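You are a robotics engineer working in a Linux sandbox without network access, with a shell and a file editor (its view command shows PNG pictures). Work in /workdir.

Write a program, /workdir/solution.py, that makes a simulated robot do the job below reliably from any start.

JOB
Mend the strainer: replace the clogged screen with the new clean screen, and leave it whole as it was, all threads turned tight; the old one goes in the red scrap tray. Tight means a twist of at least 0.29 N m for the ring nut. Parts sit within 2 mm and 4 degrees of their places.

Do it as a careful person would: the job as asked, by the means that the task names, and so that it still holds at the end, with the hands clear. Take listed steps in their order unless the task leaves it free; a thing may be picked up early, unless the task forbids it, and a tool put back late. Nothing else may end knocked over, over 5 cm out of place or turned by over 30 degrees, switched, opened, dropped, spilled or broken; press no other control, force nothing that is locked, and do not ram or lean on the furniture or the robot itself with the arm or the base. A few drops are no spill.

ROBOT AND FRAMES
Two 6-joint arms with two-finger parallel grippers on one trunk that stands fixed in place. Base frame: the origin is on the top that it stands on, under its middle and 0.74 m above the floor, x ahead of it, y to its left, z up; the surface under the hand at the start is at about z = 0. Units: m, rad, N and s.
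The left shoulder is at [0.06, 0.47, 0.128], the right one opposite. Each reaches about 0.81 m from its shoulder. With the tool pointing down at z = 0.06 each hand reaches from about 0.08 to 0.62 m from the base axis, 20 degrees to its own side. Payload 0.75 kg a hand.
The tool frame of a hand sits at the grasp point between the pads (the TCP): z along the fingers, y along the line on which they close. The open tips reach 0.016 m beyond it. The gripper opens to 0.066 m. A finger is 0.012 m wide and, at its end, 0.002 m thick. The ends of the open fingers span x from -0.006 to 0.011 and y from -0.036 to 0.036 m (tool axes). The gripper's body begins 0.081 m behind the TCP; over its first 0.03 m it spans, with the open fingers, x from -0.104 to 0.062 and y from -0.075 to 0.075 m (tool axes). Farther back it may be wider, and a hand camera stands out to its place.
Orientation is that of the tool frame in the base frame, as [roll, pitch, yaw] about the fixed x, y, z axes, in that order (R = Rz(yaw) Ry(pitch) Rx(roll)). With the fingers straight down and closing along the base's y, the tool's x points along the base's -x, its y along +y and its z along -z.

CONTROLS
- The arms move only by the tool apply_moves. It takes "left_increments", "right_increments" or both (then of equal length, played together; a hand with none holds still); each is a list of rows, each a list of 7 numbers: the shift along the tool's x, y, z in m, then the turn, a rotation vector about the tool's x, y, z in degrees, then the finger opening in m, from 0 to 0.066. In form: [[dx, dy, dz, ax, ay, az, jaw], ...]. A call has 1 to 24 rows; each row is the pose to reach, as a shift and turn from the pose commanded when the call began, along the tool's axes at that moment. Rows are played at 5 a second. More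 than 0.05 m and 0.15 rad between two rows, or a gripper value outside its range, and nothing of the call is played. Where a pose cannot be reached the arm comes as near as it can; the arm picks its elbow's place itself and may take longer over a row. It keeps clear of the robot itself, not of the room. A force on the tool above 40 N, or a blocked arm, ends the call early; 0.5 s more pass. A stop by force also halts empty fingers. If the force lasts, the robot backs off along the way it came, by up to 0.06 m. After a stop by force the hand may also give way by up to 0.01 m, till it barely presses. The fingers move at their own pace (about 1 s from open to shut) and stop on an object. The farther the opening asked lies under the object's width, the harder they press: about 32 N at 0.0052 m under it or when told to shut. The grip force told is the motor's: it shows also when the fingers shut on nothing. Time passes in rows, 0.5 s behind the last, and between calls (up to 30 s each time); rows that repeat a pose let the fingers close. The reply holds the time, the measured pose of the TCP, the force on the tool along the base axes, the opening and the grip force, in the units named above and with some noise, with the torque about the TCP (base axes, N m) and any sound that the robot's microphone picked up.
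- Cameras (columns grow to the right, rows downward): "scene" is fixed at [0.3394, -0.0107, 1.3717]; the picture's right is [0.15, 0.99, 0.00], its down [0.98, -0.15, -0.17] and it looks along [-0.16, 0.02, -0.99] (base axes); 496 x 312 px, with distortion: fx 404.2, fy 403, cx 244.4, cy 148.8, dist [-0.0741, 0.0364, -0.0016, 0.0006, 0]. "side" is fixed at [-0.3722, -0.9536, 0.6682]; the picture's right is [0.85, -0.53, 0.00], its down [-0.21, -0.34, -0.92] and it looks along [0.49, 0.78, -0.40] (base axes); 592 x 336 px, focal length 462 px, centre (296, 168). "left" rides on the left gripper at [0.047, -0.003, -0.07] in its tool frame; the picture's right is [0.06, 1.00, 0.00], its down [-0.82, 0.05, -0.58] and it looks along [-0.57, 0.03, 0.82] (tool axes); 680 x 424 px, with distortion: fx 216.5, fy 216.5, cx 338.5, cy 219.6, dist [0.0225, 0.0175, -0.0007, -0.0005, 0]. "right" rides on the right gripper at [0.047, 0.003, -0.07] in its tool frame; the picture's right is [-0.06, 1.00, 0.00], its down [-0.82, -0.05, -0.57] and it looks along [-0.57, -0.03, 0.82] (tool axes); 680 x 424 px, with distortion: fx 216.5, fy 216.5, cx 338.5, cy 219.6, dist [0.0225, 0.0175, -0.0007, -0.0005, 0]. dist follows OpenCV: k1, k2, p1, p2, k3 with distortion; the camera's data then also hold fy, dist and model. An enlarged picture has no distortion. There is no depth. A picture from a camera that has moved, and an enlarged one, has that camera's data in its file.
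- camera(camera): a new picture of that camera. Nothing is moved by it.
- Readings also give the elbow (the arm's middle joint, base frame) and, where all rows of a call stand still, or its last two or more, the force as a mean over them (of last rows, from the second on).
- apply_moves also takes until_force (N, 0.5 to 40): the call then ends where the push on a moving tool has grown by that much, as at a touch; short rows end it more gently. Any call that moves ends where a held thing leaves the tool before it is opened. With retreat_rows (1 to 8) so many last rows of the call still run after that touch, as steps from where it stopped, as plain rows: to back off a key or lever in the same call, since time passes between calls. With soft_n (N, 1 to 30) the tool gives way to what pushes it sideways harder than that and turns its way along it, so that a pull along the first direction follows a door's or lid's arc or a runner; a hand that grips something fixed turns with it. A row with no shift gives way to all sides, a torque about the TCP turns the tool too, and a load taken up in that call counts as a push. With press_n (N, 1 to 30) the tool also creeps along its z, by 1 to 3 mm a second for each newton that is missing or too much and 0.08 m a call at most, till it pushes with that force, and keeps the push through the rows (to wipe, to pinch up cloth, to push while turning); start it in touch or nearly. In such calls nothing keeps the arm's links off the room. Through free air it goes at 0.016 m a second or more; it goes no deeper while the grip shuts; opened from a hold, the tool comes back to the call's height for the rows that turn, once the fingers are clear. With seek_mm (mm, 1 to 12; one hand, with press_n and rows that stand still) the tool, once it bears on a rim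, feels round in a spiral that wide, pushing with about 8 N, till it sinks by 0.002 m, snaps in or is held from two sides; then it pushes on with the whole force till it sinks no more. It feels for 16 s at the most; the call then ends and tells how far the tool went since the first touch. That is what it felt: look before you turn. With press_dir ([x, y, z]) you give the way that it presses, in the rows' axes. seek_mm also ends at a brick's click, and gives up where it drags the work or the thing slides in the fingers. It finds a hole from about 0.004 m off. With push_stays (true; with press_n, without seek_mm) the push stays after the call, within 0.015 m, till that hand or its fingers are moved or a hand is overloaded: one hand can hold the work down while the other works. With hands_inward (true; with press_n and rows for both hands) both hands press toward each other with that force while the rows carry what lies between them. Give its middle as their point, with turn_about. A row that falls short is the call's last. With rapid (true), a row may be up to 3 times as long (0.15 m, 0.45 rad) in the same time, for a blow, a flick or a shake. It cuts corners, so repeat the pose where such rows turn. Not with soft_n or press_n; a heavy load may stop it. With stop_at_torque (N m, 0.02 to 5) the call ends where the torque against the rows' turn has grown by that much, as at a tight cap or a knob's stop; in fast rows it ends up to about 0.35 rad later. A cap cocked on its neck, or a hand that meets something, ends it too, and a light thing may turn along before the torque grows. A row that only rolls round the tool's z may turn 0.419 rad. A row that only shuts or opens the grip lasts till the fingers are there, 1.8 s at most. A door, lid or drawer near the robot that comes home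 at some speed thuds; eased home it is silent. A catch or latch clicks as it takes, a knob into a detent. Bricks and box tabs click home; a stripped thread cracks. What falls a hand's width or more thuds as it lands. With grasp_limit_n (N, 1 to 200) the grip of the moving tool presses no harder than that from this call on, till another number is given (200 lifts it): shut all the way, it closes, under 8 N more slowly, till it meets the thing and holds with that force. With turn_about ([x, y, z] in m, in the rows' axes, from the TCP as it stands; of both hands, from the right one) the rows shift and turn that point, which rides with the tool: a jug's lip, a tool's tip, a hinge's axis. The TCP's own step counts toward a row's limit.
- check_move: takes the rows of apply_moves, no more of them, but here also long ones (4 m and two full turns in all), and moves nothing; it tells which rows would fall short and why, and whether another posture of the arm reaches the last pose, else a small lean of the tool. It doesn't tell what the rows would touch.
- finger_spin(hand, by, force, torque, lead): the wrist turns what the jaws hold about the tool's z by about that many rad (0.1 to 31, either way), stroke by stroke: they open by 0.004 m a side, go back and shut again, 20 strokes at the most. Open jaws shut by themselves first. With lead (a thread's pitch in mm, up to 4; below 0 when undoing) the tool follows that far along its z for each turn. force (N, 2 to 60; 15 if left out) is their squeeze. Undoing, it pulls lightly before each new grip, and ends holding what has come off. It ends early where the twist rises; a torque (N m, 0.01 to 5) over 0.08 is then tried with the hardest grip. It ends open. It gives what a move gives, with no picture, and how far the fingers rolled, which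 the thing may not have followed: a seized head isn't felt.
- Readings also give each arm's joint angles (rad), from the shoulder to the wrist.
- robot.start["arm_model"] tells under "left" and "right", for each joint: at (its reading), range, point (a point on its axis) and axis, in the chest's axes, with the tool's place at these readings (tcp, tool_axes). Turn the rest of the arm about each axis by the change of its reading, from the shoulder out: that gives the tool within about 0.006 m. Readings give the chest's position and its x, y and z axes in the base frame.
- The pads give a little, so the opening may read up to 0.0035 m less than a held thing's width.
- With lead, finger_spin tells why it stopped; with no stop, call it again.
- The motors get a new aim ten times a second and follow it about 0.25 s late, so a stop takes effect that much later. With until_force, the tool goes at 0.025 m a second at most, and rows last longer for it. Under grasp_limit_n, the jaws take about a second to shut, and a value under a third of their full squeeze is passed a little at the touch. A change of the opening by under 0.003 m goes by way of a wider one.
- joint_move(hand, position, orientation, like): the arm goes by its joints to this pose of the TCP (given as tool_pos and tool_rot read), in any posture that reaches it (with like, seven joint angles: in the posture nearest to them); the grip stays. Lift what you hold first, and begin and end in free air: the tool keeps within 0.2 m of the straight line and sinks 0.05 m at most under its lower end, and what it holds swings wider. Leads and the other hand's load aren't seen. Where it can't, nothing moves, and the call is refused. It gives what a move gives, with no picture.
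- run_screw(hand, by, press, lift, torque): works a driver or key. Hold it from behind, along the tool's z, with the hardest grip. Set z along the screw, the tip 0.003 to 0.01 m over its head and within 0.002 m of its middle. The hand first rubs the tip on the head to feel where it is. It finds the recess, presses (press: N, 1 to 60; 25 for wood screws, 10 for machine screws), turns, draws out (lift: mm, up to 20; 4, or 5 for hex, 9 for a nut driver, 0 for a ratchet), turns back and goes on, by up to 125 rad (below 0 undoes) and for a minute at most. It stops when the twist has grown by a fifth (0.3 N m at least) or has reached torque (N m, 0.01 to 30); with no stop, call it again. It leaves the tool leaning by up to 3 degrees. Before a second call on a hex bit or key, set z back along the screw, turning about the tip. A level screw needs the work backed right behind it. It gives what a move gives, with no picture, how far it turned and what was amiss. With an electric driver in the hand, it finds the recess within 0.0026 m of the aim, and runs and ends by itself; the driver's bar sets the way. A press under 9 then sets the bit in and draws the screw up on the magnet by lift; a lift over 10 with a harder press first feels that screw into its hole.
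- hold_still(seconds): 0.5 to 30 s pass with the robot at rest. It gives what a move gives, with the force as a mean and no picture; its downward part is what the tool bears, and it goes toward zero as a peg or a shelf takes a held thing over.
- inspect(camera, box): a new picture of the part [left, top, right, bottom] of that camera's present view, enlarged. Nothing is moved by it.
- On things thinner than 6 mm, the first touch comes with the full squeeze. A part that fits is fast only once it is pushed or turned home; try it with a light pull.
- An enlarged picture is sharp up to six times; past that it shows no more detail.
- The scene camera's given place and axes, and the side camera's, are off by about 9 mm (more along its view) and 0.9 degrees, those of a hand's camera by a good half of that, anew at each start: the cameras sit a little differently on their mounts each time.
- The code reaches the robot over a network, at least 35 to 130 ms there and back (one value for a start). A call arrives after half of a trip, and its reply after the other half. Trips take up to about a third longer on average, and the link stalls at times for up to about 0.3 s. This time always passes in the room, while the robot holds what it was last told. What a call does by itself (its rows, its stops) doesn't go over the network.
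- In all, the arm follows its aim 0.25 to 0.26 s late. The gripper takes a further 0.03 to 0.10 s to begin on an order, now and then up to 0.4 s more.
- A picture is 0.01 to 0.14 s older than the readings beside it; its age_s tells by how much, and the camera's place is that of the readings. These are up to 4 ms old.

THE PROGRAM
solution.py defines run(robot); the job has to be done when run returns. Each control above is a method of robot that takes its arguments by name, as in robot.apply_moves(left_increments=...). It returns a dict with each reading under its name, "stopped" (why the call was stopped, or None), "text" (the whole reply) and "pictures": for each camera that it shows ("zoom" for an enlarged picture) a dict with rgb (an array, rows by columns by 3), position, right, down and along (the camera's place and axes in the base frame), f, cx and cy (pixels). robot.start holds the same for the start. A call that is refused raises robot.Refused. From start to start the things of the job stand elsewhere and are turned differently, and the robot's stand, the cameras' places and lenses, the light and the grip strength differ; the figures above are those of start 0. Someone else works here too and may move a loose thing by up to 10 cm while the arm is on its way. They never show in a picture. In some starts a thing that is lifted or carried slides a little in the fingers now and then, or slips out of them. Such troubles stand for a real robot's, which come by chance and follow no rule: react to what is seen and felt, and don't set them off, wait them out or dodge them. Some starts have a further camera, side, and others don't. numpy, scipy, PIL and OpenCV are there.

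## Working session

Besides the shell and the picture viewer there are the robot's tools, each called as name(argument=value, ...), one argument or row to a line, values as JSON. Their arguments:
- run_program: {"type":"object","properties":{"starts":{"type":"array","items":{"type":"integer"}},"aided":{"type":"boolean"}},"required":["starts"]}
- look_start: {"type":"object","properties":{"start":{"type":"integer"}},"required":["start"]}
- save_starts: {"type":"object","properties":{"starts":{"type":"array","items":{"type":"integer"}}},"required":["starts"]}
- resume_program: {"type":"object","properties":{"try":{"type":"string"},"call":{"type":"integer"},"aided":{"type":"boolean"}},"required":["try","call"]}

Start 0 reads:
time: 0.0
left_tool_pos: [0.2675, 0.1119, 0.2846]
left_tool_rot: [3.131, -0.007, 3.14]
left_wrist_force: [-0.1, 0.3, -0.1]
left_wrist_torque: [0.0, -0.01, 0.0]
left_gripper_width: 0.066
left_grip_force: 0.0
left_joint angles: [1.045, 0.23, 0.0, 1.077, 0.002, 1.845, 1.044]
left_elbow: [0.1235, 0.3609, 0.4052]
right_tool_pos: [0.2666, -0.1133, 0.299]
right_tool_rot: [-3.133, -0.005, -3.14]
right_wrist_force: [0.2, 0.0, 0.2]
right_wrist_torque: [0.02, -0.01, 0.01]
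right_gripper_width: 0.0659
right_grip_force: 0.1
right_joint angles: [1.045, 0.241, 0.0, 1.014, 0.002, 1.899, 1.044]
right_elbow: [0.1262, -0.3583, 0.4062]
chest position: [0.0001, -0.0, 0.1281]
chest axes: [[1.0, 0.0, 0.0], [0.0, 1.0, 0.0], [0.0, 0.0, 1.0]]
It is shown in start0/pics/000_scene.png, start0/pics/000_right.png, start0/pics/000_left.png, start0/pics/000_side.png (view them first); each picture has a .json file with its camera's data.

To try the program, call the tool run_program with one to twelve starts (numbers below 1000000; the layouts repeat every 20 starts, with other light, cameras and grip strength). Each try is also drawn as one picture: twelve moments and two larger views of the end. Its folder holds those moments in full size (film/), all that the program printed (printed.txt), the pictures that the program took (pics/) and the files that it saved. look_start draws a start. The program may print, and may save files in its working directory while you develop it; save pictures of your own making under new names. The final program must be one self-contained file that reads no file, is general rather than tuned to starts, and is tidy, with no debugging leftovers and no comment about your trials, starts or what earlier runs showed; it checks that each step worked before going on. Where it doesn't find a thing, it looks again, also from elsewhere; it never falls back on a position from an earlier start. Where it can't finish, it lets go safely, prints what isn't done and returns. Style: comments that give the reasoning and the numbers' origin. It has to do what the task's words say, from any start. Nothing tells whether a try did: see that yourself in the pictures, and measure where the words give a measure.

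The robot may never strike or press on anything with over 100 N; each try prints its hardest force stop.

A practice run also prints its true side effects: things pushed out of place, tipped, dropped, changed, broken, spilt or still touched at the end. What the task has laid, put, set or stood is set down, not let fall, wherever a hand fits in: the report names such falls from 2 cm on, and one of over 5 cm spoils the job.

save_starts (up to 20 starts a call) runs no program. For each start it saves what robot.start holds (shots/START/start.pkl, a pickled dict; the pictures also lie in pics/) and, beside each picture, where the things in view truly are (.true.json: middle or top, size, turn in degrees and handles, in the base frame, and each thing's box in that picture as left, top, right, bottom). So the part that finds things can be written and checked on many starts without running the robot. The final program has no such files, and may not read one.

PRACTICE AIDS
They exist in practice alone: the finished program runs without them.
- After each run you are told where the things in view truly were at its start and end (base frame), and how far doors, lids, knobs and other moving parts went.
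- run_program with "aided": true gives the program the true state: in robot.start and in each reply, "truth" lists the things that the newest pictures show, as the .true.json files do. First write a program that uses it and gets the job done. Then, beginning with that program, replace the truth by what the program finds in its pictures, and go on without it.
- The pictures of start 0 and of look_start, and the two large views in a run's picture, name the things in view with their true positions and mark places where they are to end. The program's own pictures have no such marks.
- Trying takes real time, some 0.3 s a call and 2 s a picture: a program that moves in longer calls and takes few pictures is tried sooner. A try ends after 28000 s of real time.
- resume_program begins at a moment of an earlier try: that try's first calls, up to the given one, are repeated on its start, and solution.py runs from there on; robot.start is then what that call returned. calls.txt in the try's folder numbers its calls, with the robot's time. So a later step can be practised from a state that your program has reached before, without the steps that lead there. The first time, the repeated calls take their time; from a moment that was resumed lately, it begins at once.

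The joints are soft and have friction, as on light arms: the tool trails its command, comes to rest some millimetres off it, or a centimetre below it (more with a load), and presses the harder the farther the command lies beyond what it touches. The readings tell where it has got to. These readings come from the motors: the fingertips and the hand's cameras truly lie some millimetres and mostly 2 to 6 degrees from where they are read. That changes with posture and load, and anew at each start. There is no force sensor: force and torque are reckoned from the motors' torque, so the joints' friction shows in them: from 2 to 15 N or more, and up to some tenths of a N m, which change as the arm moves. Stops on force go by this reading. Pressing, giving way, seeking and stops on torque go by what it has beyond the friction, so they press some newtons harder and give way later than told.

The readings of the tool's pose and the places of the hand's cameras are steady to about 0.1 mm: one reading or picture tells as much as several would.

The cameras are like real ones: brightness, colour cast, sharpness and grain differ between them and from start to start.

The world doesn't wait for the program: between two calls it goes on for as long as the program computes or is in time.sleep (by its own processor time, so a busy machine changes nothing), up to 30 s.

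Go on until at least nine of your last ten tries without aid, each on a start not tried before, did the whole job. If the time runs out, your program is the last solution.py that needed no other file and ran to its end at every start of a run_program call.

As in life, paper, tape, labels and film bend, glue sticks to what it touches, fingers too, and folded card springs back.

```bash
cd /workdir; ls -laR . | head -50; cat start0/pics/*.json; nproc; free -g; python3 --version
```

```text
.:
total 16
drwxr-xr-x  4 agent agent 4096 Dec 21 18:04 .
drwxr-xr-x 22 root  root  4096 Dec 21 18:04 ..
drwxr-xr-x  2 agent agent 4096 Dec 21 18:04 pics
drwxr-xr-x  3 agent agent 4096 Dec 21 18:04 start0

./pics:
total 8
drwxr-xr-x 2 agent agent 4096 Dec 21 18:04 .
drwxr-xr-x 4 agent agent 4096 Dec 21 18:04 ..

./start0:
total 12
drwxr-xr-x 3 agent agent 4096 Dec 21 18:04 .
drwxr-xr-x 4 agent agent 4096 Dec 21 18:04 ..
drwxr-xr-x 2 agent agent 4096 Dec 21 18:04 pics

./start0/pics:
total 1128
drwxr-xr-x 2 agent agent   4096 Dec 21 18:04 .
drwxr-xr-x 3 agent agent   4096 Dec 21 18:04 ..
-rw-r--r-- 1 agent agent    275 Jan  1  1970 000_left.json
-rw-r--r-- 1 agent agent 330306 Jan  1  1970 000_left.png
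-rw-r--r-- 1 agent agent    280 Jan  1  1970 000_right.json
-rw-r--r-- 1 agent agent 330299 Jan  1  1970 000_right.png
-rw-r--r-- 1 agent agent    276 Jan  1  1970 000_scene.json
-rw-r--r-- 1 agent agent 199831 Jan  1  1970 000_scene.png
-rw-r--r-- 1 agent agent    200 Jan  1  1970 000_side.json
-rw-r--r-- 1 agent agent 266239 Jan  1  1970 000_side.png
{"position": [0.2198, 0.1088, 0.3549], "right": [-0.0584, 0.9983, 0.0096], "down": [0.8205, 0.0425, 0.57], "along": [0.5686, 0.0413, -0.8217], "f": 216.5, "cx": 338.5, "cy": 219.6, "fy": 216.5, "dist": [0.0225, 0.0175, -0.0007, -0.0005, 0], "model": "radial", "age_s": 0.099}{"position": [0.2214, -0.1105, 0.3704], "right": [0.0576, 0.9983, -0.0098], "down": [0.8202, -0.0418, 0.5705], "along": [0.5691, -0.0409, -0.8212], "f": 216.5, "cx": 338.5, "cy": 219.6, "fy": 216.5, "dist": [0.0225, 0.0175, -0.0007, -0.0005, 0], "model": "radial", "age_s": 0.128}{"position": [0.3394, -0.0107, 1.3717], "right": [0.1491, 0.9888, 0.0], "down": [0.9751, -0.1471, -0.1658], "along": [-0.164, 0.0247, -0.9862], "f": 404.2, "cx": 244.4, "cy": 148.8, "fy": 403.0, "dist": [-0.0741, 0.0364, -0.0016, 0.0006, 0], "model": "radial", "age_s": 0.116}{"position": [-0.3722, -0.9536, 0.6682], "right": [0.8472, -0.5312, 0.0], "down": [-0.2115, -0.3373, -0.9173], "along": [0.4873, 0.7772, -0.3981], "f": 461.6, "cx": 296.0, "cy": 168.0, "age_s": 0.103}2
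               total        used        free      shared  buff/cache   available
Mem:               3           0           3           0           0           3
Swap:              0           0           0
Python 3.13.15
```

View /workdir/start0/pics/000_scene.png

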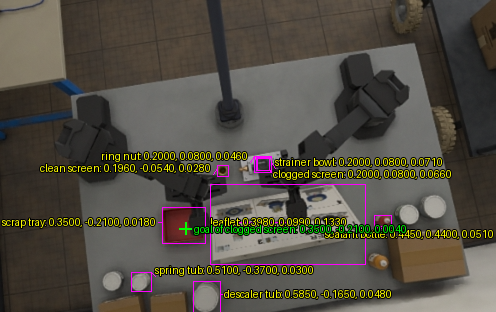

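View /workdir/start0/pics/000_right.png

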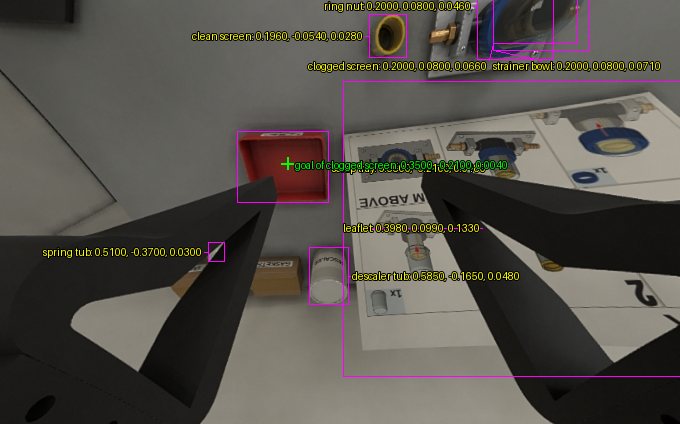

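View /workdir/start0/pics/000_left.png

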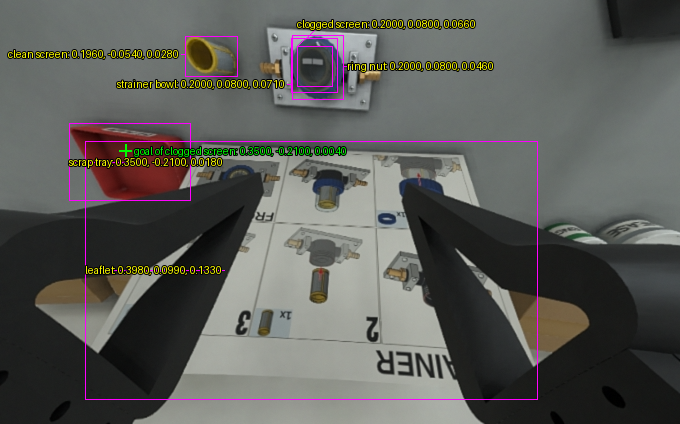

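View /workdir/start0/pics/000_side.png

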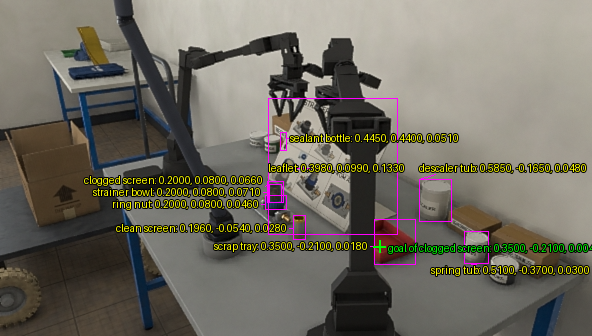

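save_starts(
  starts=[0,1,2,3,4,5,6,7,8,9,10,11,12,13,14,15,16,17,18,19],
)

```text
shots/0: start.pkl, pics/000_scene.true.json, pics/000_right.true.json, pics/000_left.true.json, pics/000_side.true.json
shots/1: start.pkl, pics/000_scene.true.json, pics/000_right.true.json, pics/000_left.true.json, pics/000_side.true.json
shots/2: start.pkl, pics/000_scene.true.json, pics/000_right.true.json, pics/000_left.true.json, pics/000_side.true.json
shots/3: start.pkl, pics/000_scene.true.json, pics/000_right.true.json, pics/000_left.true.json, pics/000_side.true.json
shots/4: start.pkl, pics/000_scene.true.json, pics/000_right.true.json, pics/000_left.true.json, pics/000_side.true.json
shots/5: start.pkl, pics/000_scene.true.json, pics/000_right.true.json, pics/000_left.true.json, pics/000_side.true.json
shots/6: start.pkl, pics/000_scene.true.json, pics/000_right.true.json, pics/000_left.true.json, pics/000_side.true.json
shots/7: start.pkl, pics/000_scene.true.json, pics/000_right.true.json, pics/000_left.true.json, pics/000_side.true.json
shots/8: start.pkl, pics/000_scene.true.json, pics/000_right.true.json, pics/000_left.true.json, pics/000_side.true.json
shots/9: start.pkl, pics/000_scene.true.json, pics/000_right.true.json, pics/000_left.true.json, pics/000_side.true.json
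shots/10: start.pkl, pics/000_scene.true.json, pics/000_right.true.json, pics/000_left.true.json, pics/000_side.true.json
shots/11: start.pkl, pics/000_scene.true.json, pics/000_right.true.json, pics/000_left.true.json, pics/000_side.true.json
shots/12: start.pkl, pics/000_scene.true.json, pics/000_right.true.json, pics/000_left.true.json, pics/000_side.true.json
shots/13: start.pkl, pics/000_scene.true.json, pics/000_right.true.json, pics/000_left.true.json, pics/000_side.true.json
shots/14: start.pkl, pics/000_scene.true.json, pics/000_right.true.json, pics/000_left.true.json, pics/000_side.true.json
shots/15: start.pkl, pics/000_scene.true.json, pics/000_right.true.json, pics/000_left.true.json, pics/000_side.true.json
shots/16: start.pkl, pics/000_scene.true.json, pics/000_right.true.json, pics/000_left.true.json, pics/000_side.true.json
shots/17: start.pkl, pics/000_scene.true.json, pics/000_right.true.json, pics/000_left.true.json, pics/000_side.true.json
shots/18: start.pkl, pics/000_scene.true.json, pics/000_right.true.json, pics/000_left.true.json, pics/000_side.true.json
shots/19: start.pkl, pics/000_scene.true.json, pics/000_right.true.json, pics/000_left.true.json, pics/000_side.true.json
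```

```bash
cd /workdir; ls shots/0 shots/0/pics; cat shots/0/pics/000_scene.true.json; echo; python3 -c "
import pickle
s=pickle.load(open('shots/0/start.pkl','rb'))
for k,v in s.items():
    if k=='pictures':
        for c,p in v.items(): print(c,{a:(b if a!='rgb' else b.shape) for a,b in p.items()})
    else: print(k,':',v)
"
```

```text
shots/0:
pics
start.pkl

shots/0/pics:
000_left.json
000_left.png
000_left.true.json
000_right.json
000_right.png
000_right.true.json
000_scene.json
000_scene.png
000_scene.true.json
000_side.json
000_side.png
000_side.true.json
{"time_s": 0.0, "things": [{"name": "clean screen", "centre": [0.196, -0.054, 0.028], "size": [0.032, 0.032, 0.056], "yaw": -141.0, "tilt": 0, "foot_top_z": [0.0, 0.056], "box": [217, 165, 228, 176]}, {"name": "strainer bowl", "centre": [0.2, 0.08, 0.071], "size": [0.049, 0.049, 0.058], "yaw": -90.0, "tilt": 0, "foot_top_z": [0.042, 0.1], "box": [256, 157, 271, 170]}, {"name": "ring nut", "centre": [0.2, 0.08, 0.046], "size": [0.059, 0.059, 0.018], "yaw": -90.0, "tilt": 0, "foot_top_z": [0.037, 0.055], "box": [254, 156, 271, 172]}, {"name": "clogged screen", "centre": [0.2, 0.08, 0.066], "size": [0.032, 0.032, 0.056], "yaw": -90.0, "tilt": 0, "foot_top_z": [0.038, 0.094], "box": [257, 158, 269, 170]}, {"name": "red scrap tray", "top": [0.35, -0.21, 0.004], "size": [0.12, 0.1], "yaw": -93.0}, {"name": "leaflet", "centre": [0.398, 0.099, 0.133], "size": [0.42, 0.193, 0.265], "yaw": -89.0, "tilt": 0, "foot_top_z": [0.0, 0.265], "box": [210, 184, 365, 264]}, {"name": "scrap tray", "centre": [0.35, -0.21, 0.018], "size": [0.13, 0.11, 0.035], "yaw": -93.0, "tilt": 0, "foot_top_z": [0.0, 0.035], "box": [162, 207, 205, 243]}, {"name": "descaler tub", "centre": [0.585, -0.165, 0.048], "size": [0.076, 0.076, 0.096], "yaw":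 -99.0, "tilt": 0, "foot_top_z": [0.0, 0.096], "box": [193, 281, 220, 312]}, {"name": "spring tub", "centre": [0.51, -0.37, 0.03], "size": [0.048, 0.048, 0.06], "yaw": -106.0, "tilt": 0, "foot_top_z": [0.0, 0.06], "box": [131, 272, 151, 291]}, {"name": "sealant bottle", "centre": [0.445, 0.44, 0.051], "size": [0.034, 0.034, 0.102], "yaw": -77.0, "tilt": 0, "foot_top_z": [0.0, 0.102], "box": [374, 215, 391, 226]}]}
stopped : None
text : time: 0.0
left_tool_pos: [0.2675, 0.1119, 0.2846]
left_tool_rot: [3.131, -0.007, 3.14]
left_wrist_force: [-0.1, 0.3, -0.1]
left_wrist_torque: [0.0, -0.01, 0.0]
left_gripper_width: 0.066
left_grip_force: 0.0
left_joint angles: [1.045, 0.23, 0.0, 1.077, 0.002, 1.845, 1.044]
left_elbow: [0.1235, 0.3609, 0.4052]
right_tool_pos: [0.2666, -0.1133, 0.299]
right_tool_rot: [-3.133, -0.005, -3.14]
right_wrist_force: [0.2, 0.0, 0.2]
right_wrist_torque: [0.02, -0.01, 0.01]
right_gripper_width: 0.0659
right_grip_force: 0.1
right_joint angles: [1.045, 0.241, 0.0, 1.014, 0.002, 1.899, 1.044]
right_elbow: [0.1262, -0.3583, 0.4062]
chest position: [0.0001, -0.0, 0.1281]
chest axes: [[1.0, 0.0, 0.0], [0.0, 1.0, 0.0], [0.0, 0.0, 1.0]]
time : 0.0
left_tool_pos : [0.2675, 0.1119, 0.2846]
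left_tool_rot : [3.131, -0.007, 3.14]
left_wrist_force : [-0.1, 0.3, -0.1]
left_wrist_torque : [0.0, -0.01, 0.0]
left_gripper_width : 0.066
left_grip_force : 0.0
left_joint angles : [1.045, 0.23, 0.0, 1.077, 0.002, 1.845, 1.044]
left_elbow : [0.1235, 0.3609, 0.4052]
right_tool_pos : [0.2666, -0.1133, 0.299]
right_tool_rot : [-3.133, -0.005, -3.14]
right_wrist_force : [0.2, 0.0, 0.2]
right_wrist_torque : [0.02, -0.01, 0.01]
right_gripper_width : 0.0659
right_grip_force : 0.1
right_joint angles : [1.045, 0.241, 0.0, 1.014, 0.002, 1.899, 1.044]
right_elbow : [0.1262, -0.3583, 0.4062]
chest position : [0.0001, -0.0, 0.1281]
chest axes : [[1.0, 0.0, 0.0], [0.0, 1.0, 0.0], [0.0, 0.0, 1.0]]
scene {'position': array([ 0.3394, -0.0107,  1.3717]), 'right': array([0.1491, 0.9888, 0.    ]), 'down': array([ 0.9751, -0.1471, -0.1658]), 'along': array([-0.164 ,  0.0247, -0.9862]), 'f': 404.2, 'cx': 244.4, 'cy': 148.8, 'fy': 403.0, 'dist': array([-0.0741,  0.0364, -0.0016,  0.0006,  0.    ]), 'model': 'radial', 'age_s': 0.116, 'rgb': (312, 496, 3)}
right {'position': array([ 0.2214, -0.1105,  0.3704]), 'right': array([ 0.0576,  0.9983, -0.0098]), 'down': array([ 0.8202, -0.0418,  0.5705]), 'along': array([ 0.5691, -0.0409, -0.8212]), 'f': 216.5, 'cx': 338.5, 'cy': 219.6, 'fy': 216.5, 'dist': array([ 0.0225,  0.0175, -0.0007, -0.0005,  0.    ]), 'model': 'radial', 'age_s': 0.128, 'rgb': (424, 680, 3)}
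left {'position': array([0.2198, 0.1088, 0.3549]), 'right': array([-0.0584,  0.9983,  0.0096]), 'down': array([0.8205, 0.0425, 0.57  ]), 'along': array([ 0.5686,  0.0413, -0.8217]), 'f': 216.5, 'cx': 338.5, 'cy': 219.6, 'fy': 216.5, 'dist': array([ 0.0225,  0.0175, -0.0007, -0.0005,  0.    ]), 'model': 'radial', 'age_s': 0.099, 'rgb': (424, 680, 3)}
side {'position': array([-0.3722, -0.9536,  0.6682]), 'right': array([ 0.8472, -0.5312,  0.    ]), 'down': array([-0.2115, -0.3373, -0.9173]), 'along': array([ 0.4873,  0.7772, -0.3981]), 'f': 461.6, 'cx': 296.0, 'cy': 168.0, 'age_s': 0.103, 'rgb': (336, 592, 3)}
arm_model : {'left': {'at': [1.0451, 0.23073, 0.0, 1.07739, 0.0014, 1.84569, 1.04301], 'range': [[-3.05433, 3.05433], [-1.81514, 1.22173], [0.0, 0.0], [0.03491, 3.10669], [-3.05433, 3.05433], [-1.8326, 2.19911], [-3.05433, 3.05433]], 'point': [[0.06, 0.47, -0.048], [0.06, 0.47, 0.0], [0.06, 0.47, 0.0], [0.1235, 0.3605, 0.2785], [0.2204, 0.1935, 0.3304], [0.2689, 0.1099, 0.3564], [0.2681, 0.111, 0.2517]], 'axis': [[0.0, 0.0, -1.0], [0.865, 0.5017, 0.0], [0.0, 0.0, 0.0], [0.865, 0.5017, 0.0], [-0.4845, 0.8353, -0.2598], [0.8652, 0.5014, -0.0013], [0.0072, -0.0098, 0.9999]], 'slides': [False, False, False, False, False, False, False], 'tcp': [0.2675, 0.1119, 0.1567], 'tool_axes': [[-1.0, 0.0016, 0.0064], [0.0017, 1.0, 0.0098], [-0.0064, 0.0098, -0.9999]]}, 'right': {'at': [1.04563, 0.24033, 0.0, 1.01334, 0.00105, 1.89892, 1.04353], 'range': [[-3.05433, 3.05433], [-1.81514, 1.22173], [0.0, 0.0], [0.03491, 3.10669], [-3.05433, 3.05433], [-1.8326, 2.19911], [-3.05433, 3.05433]], 'point': [[0.06, -0.47, -0.048], [0.06, -0.47, 0.0], [0.06, -0.47, 0.0], [0.1248, -0.3582, 0.2772], [0.2201, -0.1937, 0.3396], [0.2677, -0.1115, 0.3708], [0.267, -0.1125, 0.266]], 'axis': [[0.0, 0.0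, 1.0], [-0.8653, 0.5013, 0.0], [0.0, 0.0, 0.0], [-0.8653, 0.5013, 0.0], [0.4763, 0.8222, 0.3118], [-0.8654, 0.501, 0.001], [-0.0064, -0.0091, -0.9999]], 'slides': [False, False, False, False, False, False, False], 'tcp': [0.2665, -0.1133, 0.171], 'tool_axes': [[-1.0, -0.0016, 0.0056], [-0.0017, 1.0, -0.0091], [-0.0056, -0.0091, -0.9999]]}}
```

```bash
cd /workdir; cat > tab.py <<'E'
import json,pickle,glob
for s in range(20):
    T={}
    for f in glob.glob(f'shots/{s}/pics/*.true.json'):
        for t in json.load(open(f))['things']: T[t['name']]=t
    st=pickle.load(open(f'shots/{s}/start.pkl','rb'))
    print('---',s,list(st['pictures']),st['left_tool_pos'],st['right_tool_pos'],st['arm_model']['left']['point'][1], st['chest position'], st['pictures']['scene']['position'], st['pictures']['scene']['rgb'].shape, st['pictures']['left']['rgb'].shape, st['pictures']['left']['f'])
    for n,t in T.items():
        if n in('strainer bowl','ring nut','clean screen','clogged screen','leaflet','scrap tray'): print('   ',n,t.get('centre',t.get('top')),t['size'],t['yaw'],t.get('foot_top_z'))
    print('    others',[(n,t.get('centre',[0,0,0])[:2]) for n,t in T.items() if n not in('strainer bowl','ring nut','clean screen','clogged screen','leaflet','scrap tray','red scrap tray')])
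E
python3 tab.py
```

```text
--- 0 ['scene', 'right', 'left', 'side'] [0.2675, 0.1119, 0.2846] [0.2666, -0.1133, 0.299] [0.06, 0.47, 0.0] [0.0001, -0.0, 0.1281] [ 0.3394 -0.0107  1.3717] (312, 496, 3) (424, 680, 3) 216.5
    clean screen [0.196, -0.054, 0.028] [0.032, 0.032, 0.056] -141.0 [0.0, 0.056]
    strainer bowl [0.2, 0.08, 0.071] [0.049, 0.049, 0.058] -90.0 [0.042, 0.1]
    ring nut [0.2, 0.08, 0.046] [0.059, 0.059, 0.018] -90.0 [0.037, 0.055]
    clogged screen [0.2, 0.08, 0.066] [0.032, 0.032, 0.056] -90.0 [0.038, 0.094]
    leaflet [0.398, 0.099, 0.133] [0.42, 0.193, 0.265] -89.0 [0.0, 0.265]
    scrap tray [0.35, -0.21, 0.018] [0.13, 0.11, 0.035] -93.0 [0.0, 0.035]
    others [('descaler tub', [0.585, -0.165]), ('spring tub', [0.51, -0.37]), ('sealant bottle', [0.445, 0.44])]
--- 1 ['scene', 'right', 'left', 'side'] [0.3102, 0.1712, 0.2509] [0.3289, -0.1308, 0.2495] [0.06, 0.47, 0.0] [-0.0001, -0.0001, 0.1281] [-0.0927 -0.0483  0.925 ] (312, 496, 3) (424, 680, 3) 216.5
    clean screen [0.11, -0.044, 0.028] [0.032, 0.032, 0.056] 11.0 [0.0, 0.056]
    strainer bowl [0.2, 0.08, 0.071] [0.049, 0.049, 0.058] -90.0 [0.042, 0.1]
    ring nut [0.2, 0.08, 0.046] [0.059, 0.059, 0.018] -90.0 [0.037, 0.055]
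    clogged screen [0.2, 0.08, 0.066] [0.032, 0.032, 0.056] -90.0 [0.038, 0.094]
    leaflet [0.395, 0.039, 0.133] [0.42, 0.193, 0.265] -81.0 [0.0, 0.265]
    scrap tray [0.141, -0.176, 0.018] [0.13, 0.11, 0.035] -98.0 [0.0, 0.035]
    others [('descaler tub', [0.585, -0.165]), ('spring tub', [0.51, -0.37]), ('sealant bottle', [0.445, 0.44]), ('gaskets carton', [0.605, -0.29]), ('washer tub', [0.495, -0.46]), ('o-ring tub', [0.44, 0.525])]
--- 2 ['scene', 'right', 'left', 'side'] [0.3225, 0.1471, 0.2508] [0.3221, -0.1467, 0.2501] [0.06, 0.47, 0.0] [-0.0001, 0.0, 0.1279] [-0.2166  0.1092  1.3666] (312, 496, 3) (424, 680, 3) 216.5
    clean screen [0.103, 0.044, 0.028] [0.032, 0.032, 0.056] -46.0 [0.0, 0.056]
    strainer bowl [0.2, 0.08, 0.071] [0.049, 0.049, 0.058] -90.0 [0.042, 0.1]
    ring nut [0.2, 0.08, 0.046] [0.059, 0.059, 0.018] -90.0 [0.037, 0.055]
    clogged screen [0.2, 0.08, 0.066] [0.032, 0.032, 0.056] -90.0 [0.038, 0.094]
    leaflet [0.476, 0.137, 0.133] [0.42, 0.193, 0.265] -86.0 [0.0, 0.265]
    scrap tray [0.35, -0.21, 0.018] [0.13, 0.11, 0.035] -93.0 [0.0, 0.035]
    others [('descaler tub', [0.585, -0.165]), ('spring tub', [0.51, -0.37]), ('sealant bottle', [0.445, 0.44]), ('gaskets carton', [0.605, -0.29]), ('oil bottle', [0.57, 0.395]), ('washer tub', [0.495, -0.46])]
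--- 3 ['scene', 'right', 'left', 'side'] [0.2903, 0.0168, 0.2484] [0.3907, -0.459, 0.2844] [0.06, 0.47, 0.0] [-0.0, -0.0002, 0.128] [ 0.0929 -0.321   1.0336] (312, 496, 3) (424, 680, 3) 216.5
    clean screen [0.189, -0.199, 0.028] [0.032, 0.032, 0.056] -10.0 [0.0, 0.056]
    strainer bowl [0.15, 0.03, 0.071] [0.049, 0.049, 0.058] -90.0 [0.042, 0.1]
    ring nut [0.15, 0.03, 0.046] [0.059, 0.059, 0.018] -90.0 [0.037, 0.055]
    clogged screen [0.15, 0.03, 0.066] [0.032, 0.032, 0.056] -90.0 [0.038, 0.094]
    leaflet [0.402, 0.056, 0.133] [0.42, 0.193, 0.265] -91.0 [0.0, 0.265]
    scrap tray [0.3, -0.26, 0.018] [0.13, 0.11, 0.035] -93.0 [0.0, 0.035]
    others [('spring tub', [0.46, -0.42]), ('washer tub', [0.445, -0.51]), ('hose tails carton', [0.55, -0.49]), ('gaskets carton', [0.555, -0.34]), ('descaler tub', [0.535, -0.215]), ('sealant bottle', [0.395, 0.39]), ('oil bottle', [0.52, 0.345])]
--- 4 ['scene', 'right', 'left', 'side'] [0.3388, 0.1041, 0.2494] [0.3081, -0.1749, 0.2509] [0.06, 0.47, 0.0] [-0.0001, 0.0001, 0.128] [-0.0394  0.2064  1.0016] (312, 496, 3) (424, 680, 3) 216.5
    clean screen [0.155, -0.116, 0.028] [0.032, 0.032, 0.056] 64.0 [0.0, 0.056]
    strainer bowl [0.2, 0.08, 0.071] [0.049, 0.049, 0.058] -90.0 [0.042, 0.1]
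    ring nut [0.2, 0.08, 0.046] [0.059, 0.059, 0.018] -90.0 [0.037, 0.055]
    clogged screen [0.2, 0.08, 0.066] [0.032, 0.032, 0.056] -90.0 [0.038, 0.094]
    leaflet [0.483, 0.119, 0.133] [0.42, 0.193, 0.265] -88.0 [0.0, 0.265]
    scrap tray [0.35, -0.21, 0.018] [0.13, 0.11, 0.035] -93.0 [0.0, 0.035]
    others [('descaler tub', [0.585, -0.165]), ('spring tub', [0.51, -0.37]), ('gaskets carton', [0.605, -0.29]), ('washer tub', [0.495, -0.46]), ('sealant bottle', [0.445, 0.44]), ('oil bottle', [0.57, 0.395]), ('hose tails carton', [0.6, -0.44])]
--- 5 ['scene', 'right', 'left', 'side'] [0.3429, 0.0902, 0.2496] [0.3436, -0.2392, 0.2512] [0.06, 0.47, 0.0] [-0.0, -0.0001, 0.1279] [-0.1521 -0.0314  1.0163] (312, 496, 3) (424, 680, 3) 216.5
    clean screen [0.117, -0.081, 0.028] [0.032, 0.032, 0.056] -134.0 [0.0, 0.056]
    strainer bowl [0.2, 0.03, 0.071] [0.049, 0.049, 0.058] -90.0 [0.042, 0.1]
    ring nut [0.2, 0.03, 0.046] [0.059, 0.059, 0.018] -90.0 [0.037, 0.055]
    clogged screen [0.2, 0.03, 0.066] [0.032, 0.032, 0.056] -90.0 [0.038, 0.094]
    leaflet [0.355, 0.079, 0.133] [0.42, 0.193, 0.265] -88.0 [0.0, 0.265]
    scrap tray [0.35, -0.26, 0.018] [0.13, 0.11, 0.035] -93.0 [0.0, 0.035]
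    others [('descaler tub', [0.585, -0.215]), ('spring tub', [0.51, -0.42]), ('gaskets carton', [0.605, -0.34]), ('sealant bottle', [0.445, 0.39]), ('washer tub', [0.495, -0.51]), ('oil bottle', [0.57, 0.345]), ('hose tails carton', [0.6, -0.49])]
--- 6 ['scene', 'right', 'left', 'side'] [0.3169, 0.1584, 0.2507] [0.3317, -0.1247, 0.2498] [0.06, 0.47, 0.0] [0.0, -0.0001, 0.1281] [0.0365 0.1422 1.3738] (312, 496, 3) (424, 680, 3) 216.5
    clean screen [0.278, -0.011, 0.028] [0.032, 0.032, 0.056] 174.0 [0.0, 0.056]
    strainer bowl [0.2, 0.08, 0.071] [0.049, 0.049, 0.058] -90.0 [0.042, 0.1]
    ring nut [0.2, 0.08, 0.046] [0.059, 0.059, 0.018] -90.0 [0.037, 0.055]
    clogged screen [0.2, 0.08, 0.066] [0.032, 0.032, 0.056] -90.0 [0.038, 0.094]
    leaflet [0.477, 0.121, 0.133] [0.42, 0.193, 0.265] -105.0 [0.0, 0.265]
    scrap tray [0.35, -0.21, 0.018] [0.13, 0.11, 0.035] -93.0 [0.0, 0.035]
    others [('descaler tub', [0.585, -0.165]), ('spring tub', [0.51, -0.37]), ('sealant bottle', [0.445, 0.44]), ('gaskets carton', [0.605, -0.29]), ('oil bottle', [0.57, 0.395]), ('washer tub', [0.495, -0.46])]
--- 7 ['scene', 'right', 'left', 'side'] [0.3284, 0.1336, 0.2507] [0.3056, -0.1803, 0.2967] [0.06, 0.47, 0.0] [-0.0001, -0.0001, 0.1279] [-0.0706  0.2517  0.9893] (312, 496, 3) (424, 680, 3) 216.5
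    clean screen [0.15, -0.126, 0.028] [0.032, 0.032, 0.056] -91.0 [0.0, 0.056]
    strainer bowl [0.2, 0.08, 0.071] [0.049, 0.049, 0.058] -90.0 [0.042, 0.1]
    ring nut [0.2, 0.08, 0.046] [0.059, 0.059, 0.018] -90.0 [0.037, 0.055]
    clogged screen [0.2, 0.08, 0.066] [0.032, 0.032, 0.056] -90.0 [0.038, 0.094]
    leaflet [0.413, 0.121, 0.133] [0.42, 0.193, 0.265] -95.0 [0.0, 0.265]
    scrap tray [0.35, -0.21, 0.018] [0.13, 0.11, 0.035] -93.0 [0.0, 0.035]
    others [('descaler tub', [0.585, -0.165]), ('spring tub', [0.51, -0.37]), ('sealant bottle', [0.445, 0.44]), ('oil bottle', [0.57, 0.395]), ('gaskets carton', [0.605, -0.29]), ('washer tub', [0.495, -0.46])]
--- 8 ['scene', 'right', 'left', 'side'] [0.314, 0.1643, 0.2503] [0.3335, -0.1204, 0.249] [0.06, 0.47, 0.0] [-0.0, 0.0, 0.1279] [-0.1455  0.1545  1.0406] (312, 496, 3) (424, 680, 3) 216.5
    clean screen [0.099, -0.02, 0.028] [0.032, 0.032, 0.056] -94.0 [0.0, 0.056]
    strainer bowl [0.2, 0.08, 0.071] [0.049, 0.049, 0.058] -90.0 [0.042, 0.1]
    ring nut [0.2, 0.08, 0.046] [0.059, 0.059, 0.018] -90.0 [0.037, 0.055]
    clogged screen [0.2, 0.08, 0.066] [0.032, 0.032, 0.056] -90.0 [0.038, 0.094]
    leaflet [0.385, 0.178, 0.133] [0.42, 0.193, 0.265] -98.0 [0.0, 0.265]
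    scrap tray [0.35, -0.21, 0.018] [0.13, 0.11, 0.035] -93.0 [0.0, 0.035]
    others [('descaler tub', [0.585, -0.165]), ('sealant bottle', [0.445, 0.44]), ('spring tub', [0.51, -0.37]), ('gaskets carton', [0.605, -0.29]), ('o-ring tub', [0.44, 0.525]), ('washer tub', [0.495, -0.46])]
--- 9 ['scene', 'right', 'left', 'side'] [0.3118, 0.168, 0.2505] [0.3377, -0.1072, 0.2493] [0.06, 0.47, 0.0] [-0.0001, -0.0001, 0.1281] [-0.172   0.2305  1.0226] (312, 496, 3) (424, 680, 3) 216.5
    clean screen [0.047, 0.092, 0.028] [0.032, 0.032, 0.056] -39.0 [0.0, 0.056]
    strainer bowl [0.2, 0.08, 0.071] [0.049, 0.049, 0.058] -90.0 [0.042, 0.1]
    ring nut [0.2, 0.08, 0.046] [0.059, 0.059, 0.018] -90.0 [0.037, 0.055]
    clogged screen [0.2, 0.08, 0.066] [0.032, 0.032, 0.056] -90.0 [0.038, 0.094]
    leaflet [0.385, 0.132, 0.133] [0.42, 0.193, 0.265] -100.0 [0.0, 0.265]
    scrap tray [0.35, -0.21, 0.018] [0.13, 0.11, 0.035] -93.0 [0.0, 0.035]
    others [('descaler tub', [0.585, -0.165]), ('sealant bottle', [0.445, 0.44]), ('spring tub', [0.51, -0.37]), ('gaskets carton', [0.605, -0.29]), ('oil bottle', [0.57, 0.395]), ('o-ring tub', [0.44, 0.525]), ('washer tub', [0.495, -0.46])]
--- 10 ['scene', 'right', 'left', 'side'] [0.3211, 0.1508, 0.2504] [0.3451, -0.0813, 0.2485] [0.06, 0.47, 0.0] [0.0, 0.0, 0.1282] [ 0.301  -0.1655  1.0083] (312, 496, 3) (424, 680, 3) 216.5
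    clean screen [0.322, 0.081, 0.028] [0.032, 0.032, 0.056] -107.0 [0.0, 0.056]
    strainer bowl [0.2, 0.08, 0.071] [0.049, 0.049, 0.058] -90.0 [0.042, 0.1]
    ring nut [0.2, 0.08, 0.046] [0.059, 0.059, 0.018] -90.0 [0.037, 0.055]
    clogged screen [0.2, 0.08, 0.066] [0.032, 0.032, 0.056] -90.0 [0.038, 0.094]
    leaflet [0.505, 0.11, 0.133] [0.42, 0.193, 0.265] -87.0 [0.0, 0.265]
    scrap tray [0.35, -0.21, 0.018] [0.13, 0.11, 0.035] -93.0 [0.0, 0.035]
    others [('descaler tub', [0.585, -0.165]), ('sealant bottle', [0.445, 0.44]), ('spring tub', [0.51, -0.37]), ('gaskets carton', [0.605, -0.29]), ('oil bottle', [0.57, 0.395])]
--- 11 ['scene', 'right', 'left', 'side'] [0.3184, 0.1555, 0.2498] [0.3343, -0.1177, 0.2496] [0.06, 0.47, 0.0] [-0.0001, -0.0001, 0.1281] [ 0.1676 -0.0152  0.9751] (312, 496, 3) (424, 680, 3) 216.5
    clean screen [0.174, -0.014, 0.028] [0.032, 0.032, 0.056] 156.0 [0.0, 0.056]
    strainer bowl [0.1, 0.08, 0.071] [0.049, 0.049, 0.058] -90.0 [0.042, 0.1]
    ring nut [0.1, 0.08, 0.046] [0.059, 0.059, 0.018] -90.0 [0.037, 0.055]
    clogged screen [0.1, 0.08, 0.066] [0.032, 0.032, 0.056] -90.0 [0.038, 0.094]
    leaflet [0.318, 0.171, 0.133] [0.42, 0.193, 0.265] -88.0 [0.0, 0.265]
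    scrap tray [0.124, -0.144, 0.018] [0.13, 0.11, 0.035] -158.0 [0.0, 0.035]
    others [('descaler tub', [0.485, -0.165]), ('gaskets carton', [0.505, -0.29]), ('spring tub', [0.41, -0.37]), ('oil bottle', [0.47, 0.395]), ('sealant bottle', [0.345, 0.44]), ('washer tub', [0.395, -0.46]), ('hose tails carton', [0.5, -0.44]), ('o-ring tub', [0.34, 0.525])]
--- 12 ['scene', 'right', 'left', 'side'] [0.3124, 0.1676, 0.2509] [0.326, -0.139, 0.2505] [0.06, 0.47, 0.0] [0.0001, 0.0001, 0.1283] [0.0616 0.3064 0.9687] (312, 496, 3) (424, 680, 3) 216.5
    clean screen [0.145, -0.005, 0.028] [0.032, 0.032, 0.056] 131.0 [0.0, 0.056]
    strainer bowl [0.3, 0.08, 0.071] [0.049, 0.049, 0.058] -90.0 [0.042, 0.1]
    ring nut [0.3, 0.08, 0.046] [0.059, 0.059, 0.018] -90.0 [0.037, 0.055]
    clogged screen [0.3, 0.08, 0.066] [0.032, 0.032, 0.056] -90.0 [0.038, 0.094]
    scrap tray [0.366, -0.151, 0.018] [0.13, 0.11, 0.035] -121.0 [0.0, 0.035]
    leaflet [0.596, 0.112, 0.133] [0.42, 0.193, 0.265] -84.0 [0.0, 0.265]
    others [('descaler tub', [0.685, -0.165]), ('sealant bottle', [0.545, 0.44]), ('spring tub', [0.61, -0.37])]
--- 13 ['scene', 'right', 'left', 'side'] [0.2898, 0.0174, 0.2486] [0.3408, -0.243, 0.2513] [0.06, 0.47, 0.0] [0.0001, -0.0, 0.1279] [ 0.0365 -0.0607  0.9823] (312, 496, 3) (424, 680, 3) 216.5
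    clean screen [0.136, -0.089, 0.028] [0.032, 0.032, 0.056] -123.0 [0.0, 0.056]
    strainer bowl [0.15, 0.03, 0.071] [0.049, 0.049, 0.058] -90.0 [0.042, 0.1]
    ring nut [0.15, 0.03, 0.046] [0.059, 0.059, 0.018] -90.0 [0.037, 0.055]
    clogged screen [0.15, 0.03, 0.066] [0.032, 0.032, 0.056] -90.0 [0.038, 0.094]
    leaflet [0.371, 0.096, 0.133] [0.42, 0.193, 0.265] -93.0 [0.0, 0.265]
    scrap tray [0.155, -0.212, 0.018] [0.13, 0.11, 0.035] -103.0 [0.0, 0.035]
    others [('descaler tub', [0.535, -0.215]), ('spring tub', [0.46, -0.42]), ('gaskets carton', [0.555, -0.34]), ('washer tub', [0.445, -0.51]), ('hose tails carton', [0.55, -0.49]), ('sealant bottle', [0.395, 0.39])]
--- 14 ['scene', 'right', 'left', 'side'] [0.3507, 0.2283, 0.2506] [0.3391, -0.1029, 0.2504] [0.06, 0.47, 0.0] [0.0001, 0.0, 0.1279] [-0.2464  0.0473  1.0188] (312, 496, 3) (424, 680, 3) 216.5
    clean screen [0.072, 0.088, 0.028] [0.032, 0.032, 0.056] 154.0 [0.0, 0.056]
    strainer bowl [0.2, 0.08, 0.071] [0.049, 0.049, 0.058] -90.0 [0.042, 0.1]
    ring nut [0.2, 0.08, 0.046] [0.059, 0.059, 0.018] -90.0 [0.037, 0.055]
    clogged screen [0.2, 0.08, 0.066] [0.032, 0.032, 0.056] -90.0 [0.038, 0.094]
    leaflet [0.379, 0.161, 0.133] [0.42, 0.193, 0.265] -98.0 [0.0, 0.265]
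    scrap tray [0.35, -0.21, 0.018] [0.13, 0.11, 0.035] -93.0 [0.0, 0.035]
    others [('sealant bottle', [0.445, 0.44]), ('descaler tub', [0.585, -0.165]), ('oil bottle', [0.57, 0.395]), ('o-ring tub', [0.44, 0.525]), ('spring tub', [0.51, -0.37]), ('gaskets carton', [0.605, -0.29]), ('returns carton', [0.575, 0.55])]
--- 15 ['scene', 'right', 'left', 'side'] [0.3099, 0.1721, 0.2504] [0.2814, -0.0709, 0.2854] [0.06, 0.47, 0.0] [-0.0001, 0.0, 0.1278] [0.1271 0.0446 0.9476] (312, 496, 3) (424, 680, 3) 216.5
    clean screen [0.24, 0.136, 0.028] [0.032, 0.032, 0.056] -107.0 [0.0, 0.056]
    strainer bowl [0.25, 0.03, 0.071] [0.049, 0.049, 0.058] -90.0 [0.042, 0.1]
    ring nut [0.25, 0.03, 0.046] [0.059, 0.059, 0.018] -90.0 [0.037, 0.055]
    clogged screen [0.25, 0.03, 0.066] [0.032, 0.032, 0.056] -90.0 [0.038, 0.094]
    leaflet [0.467, 0.043, 0.133] [0.42, 0.193, 0.265] -92.0 [0.0, 0.265]
    scrap tray [0.232, -0.119, 0.018] [0.13, 0.11, 0.035] -169.0 [0.0, 0.035]
    others [('sealant bottle', [0.495, 0.39]), ('oil bottle', [0.62, 0.345]), ('o-ring tub', [0.49, 0.475])]
--- 16 ['scene', 'right', 'left', 'side'] [0.2671, 0.1126, 0.2917] [0.3286, -0.1313, 0.2506] [0.06, 0.47, 0.0] [0.0002, -0.0, 0.128] [-0.0021 -0.026   1.0216] (312, 496, 3) (424, 680, 3) 216.5
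    clean screen [0.185, -0.058, 0.028] [0.032, 0.032, 0.056] 97.0 [0.0, 0.056]
    strainer bowl [0.2, 0.08, 0.071] [0.049, 0.049, 0.058] -90.0 [0.042, 0.1]
    ring nut [0.2, 0.08, 0.046] [0.059, 0.059, 0.018] -90.0 [0.037, 0.055]
    clogged screen [0.2, 0.08, 0.066] [0.032, 0.032, 0.056] -90.0 [0.038, 0.094]
    scrap tray [0.35, -0.21, 0.018] [0.13, 0.11, 0.035] -93.0 [0.0, 0.035]
    leaflet [0.504, 0.128, 0.133] [0.42, 0.193, 0.265] -100.0 [0.0, 0.265]
    others [('descaler tub', [0.585, -0.165]), ('spring tub', [0.51, -0.37]), ('gaskets carton', [0.605, -0.29]), ('washer tub', [0.495, -0.46]), ('sealant bottle', [0.445, 0.44])]
--- 17 ['scene', 'right', 'left', 'side'] [0.3071, 0.1772, 0.2501] [0.2834, -0.0632, 0.2933] [0.06, 0.47, 0.0] [0.0004, 0.0, 0.1279] [0.0438 0.0774 0.987 ] (312, 496, 3) (424, 680, 3) 216.5
    clean screen [0.214, 0.049, 0.028] [0.032, 0.032, 0.056] -105.0 [0.0, 0.056]
    strainer bowl [0.3, 0.08, 0.071] [0.049, 0.049, 0.058] -90.0 [0.042, 0.1]
    ring nut [0.3, 0.08, 0.046] [0.059, 0.059, 0.018] -90.0 [0.037, 0.055]
    clogged screen [0.3, 0.08, 0.066] [0.032, 0.032, 0.056] -90.0 [0.038, 0.094]
    scrap tray [0.356, -0.083, 0.018] [0.13, 0.11, 0.035] 58.0 [0.0, 0.035]
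    leaflet [0.571, 0.12, 0.133] [0.42, 0.193, 0.265] -91.0 [0.0, 0.265]
    others [('sealant bottle', [0.545, 0.44])]
--- 18 ['scene', 'right', 'left', 'side'] [0.325, 0.1418, 0.2503] [0.3373, -0.1083, 0.25] [0.06, 0.47, 0.0] [0.0001, 0.0001, 0.1279] [-0.1304  0.2752  1.2962] (312, 496, 3) (424, 680, 3) 216.5
    clean screen [0.208, -0.108, 0.028] [0.032, 0.032, 0.056] 136.0 [0.0, 0.056]
    strainer bowl [0.3, 0.08, 0.071] [0.049, 0.049, 0.058] -90.0 [0.042, 0.1]
    ring nut [0.3, 0.08, 0.046] [0.059, 0.059, 0.018] -90.0 [0.037, 0.055]
    clogged screen [0.3, 0.08, 0.066] [0.032, 0.032, 0.056] -90.0 [0.038, 0.094]
    scrap tray [0.322, -0.131, 0.018] [0.13, 0.11, 0.035] 178.0 [0.0, 0.035]
    leaflet [0.524, 0.175, 0.133] [0.42, 0.193, 0.265] -89.0 [0.0, 0.265]
    others [('descaler tub', [0.685, -0.165]), ('sealant bottle', [0.545, 0.44]), ('spring tub', [0.61, -0.37])]
--- 19 ['scene', 'right', 'left', 'side'] [0.3314, 0.1253, 0.2501] [0.307, -0.1767, 0.2504] [0.06, 0.47, 0.0] [0.0002, -0.0, 0.128] [0.0534 0.1497 1.0381] (312, 496, 3) (424, 680, 3) 216.5
    clean screen [0.211, -0.177, 0.028] [0.032, 0.032, 0.056] -130.0 [0.0, 0.056]
    strainer bowl [0.3, 0.08, 0.071] [0.049, 0.049, 0.058] -90.0 [0.042, 0.1]
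    ring nut [0.3, 0.08, 0.046] [0.059, 0.059, 0.018] -90.0 [0.037, 0.055]
    clogged screen [0.3, 0.08, 0.066] [0.032, 0.032, 0.056] -90.0 [0.038, 0.094]
    scrap tray [0.45, -0.21, 0.018] [0.13, 0.11, 0.035] -93.0 [0.0, 0.035]
    leaflet [0.594, 0.128, 0.133] [0.42, 0.193, 0.265] -91.0 [0.0, 0.265]
    others [('spring tub', [0.61, -0.37]), ('descaler tub', [0.685, -0.165]), ('sealant bottle', [0.545, 0.44])]
```

```bash
cd /workdir; mkdir -p v; python3 -c "
from PIL import Image
for cam,w,h in(('scene',496,312),('left',510,318),('right',510,318)):
    M=Image.new('RGB',(w*4,h*5))
    for s in range(20):
        im=Image.open(f'shots/{s}/pics/000_{cam}.png').resize((w,h))
        M.paste(im,((s%4)*w,(s//4)*h))
    M.save(f'v/all_{cam}.png')
"
```

```text
(no output)
```

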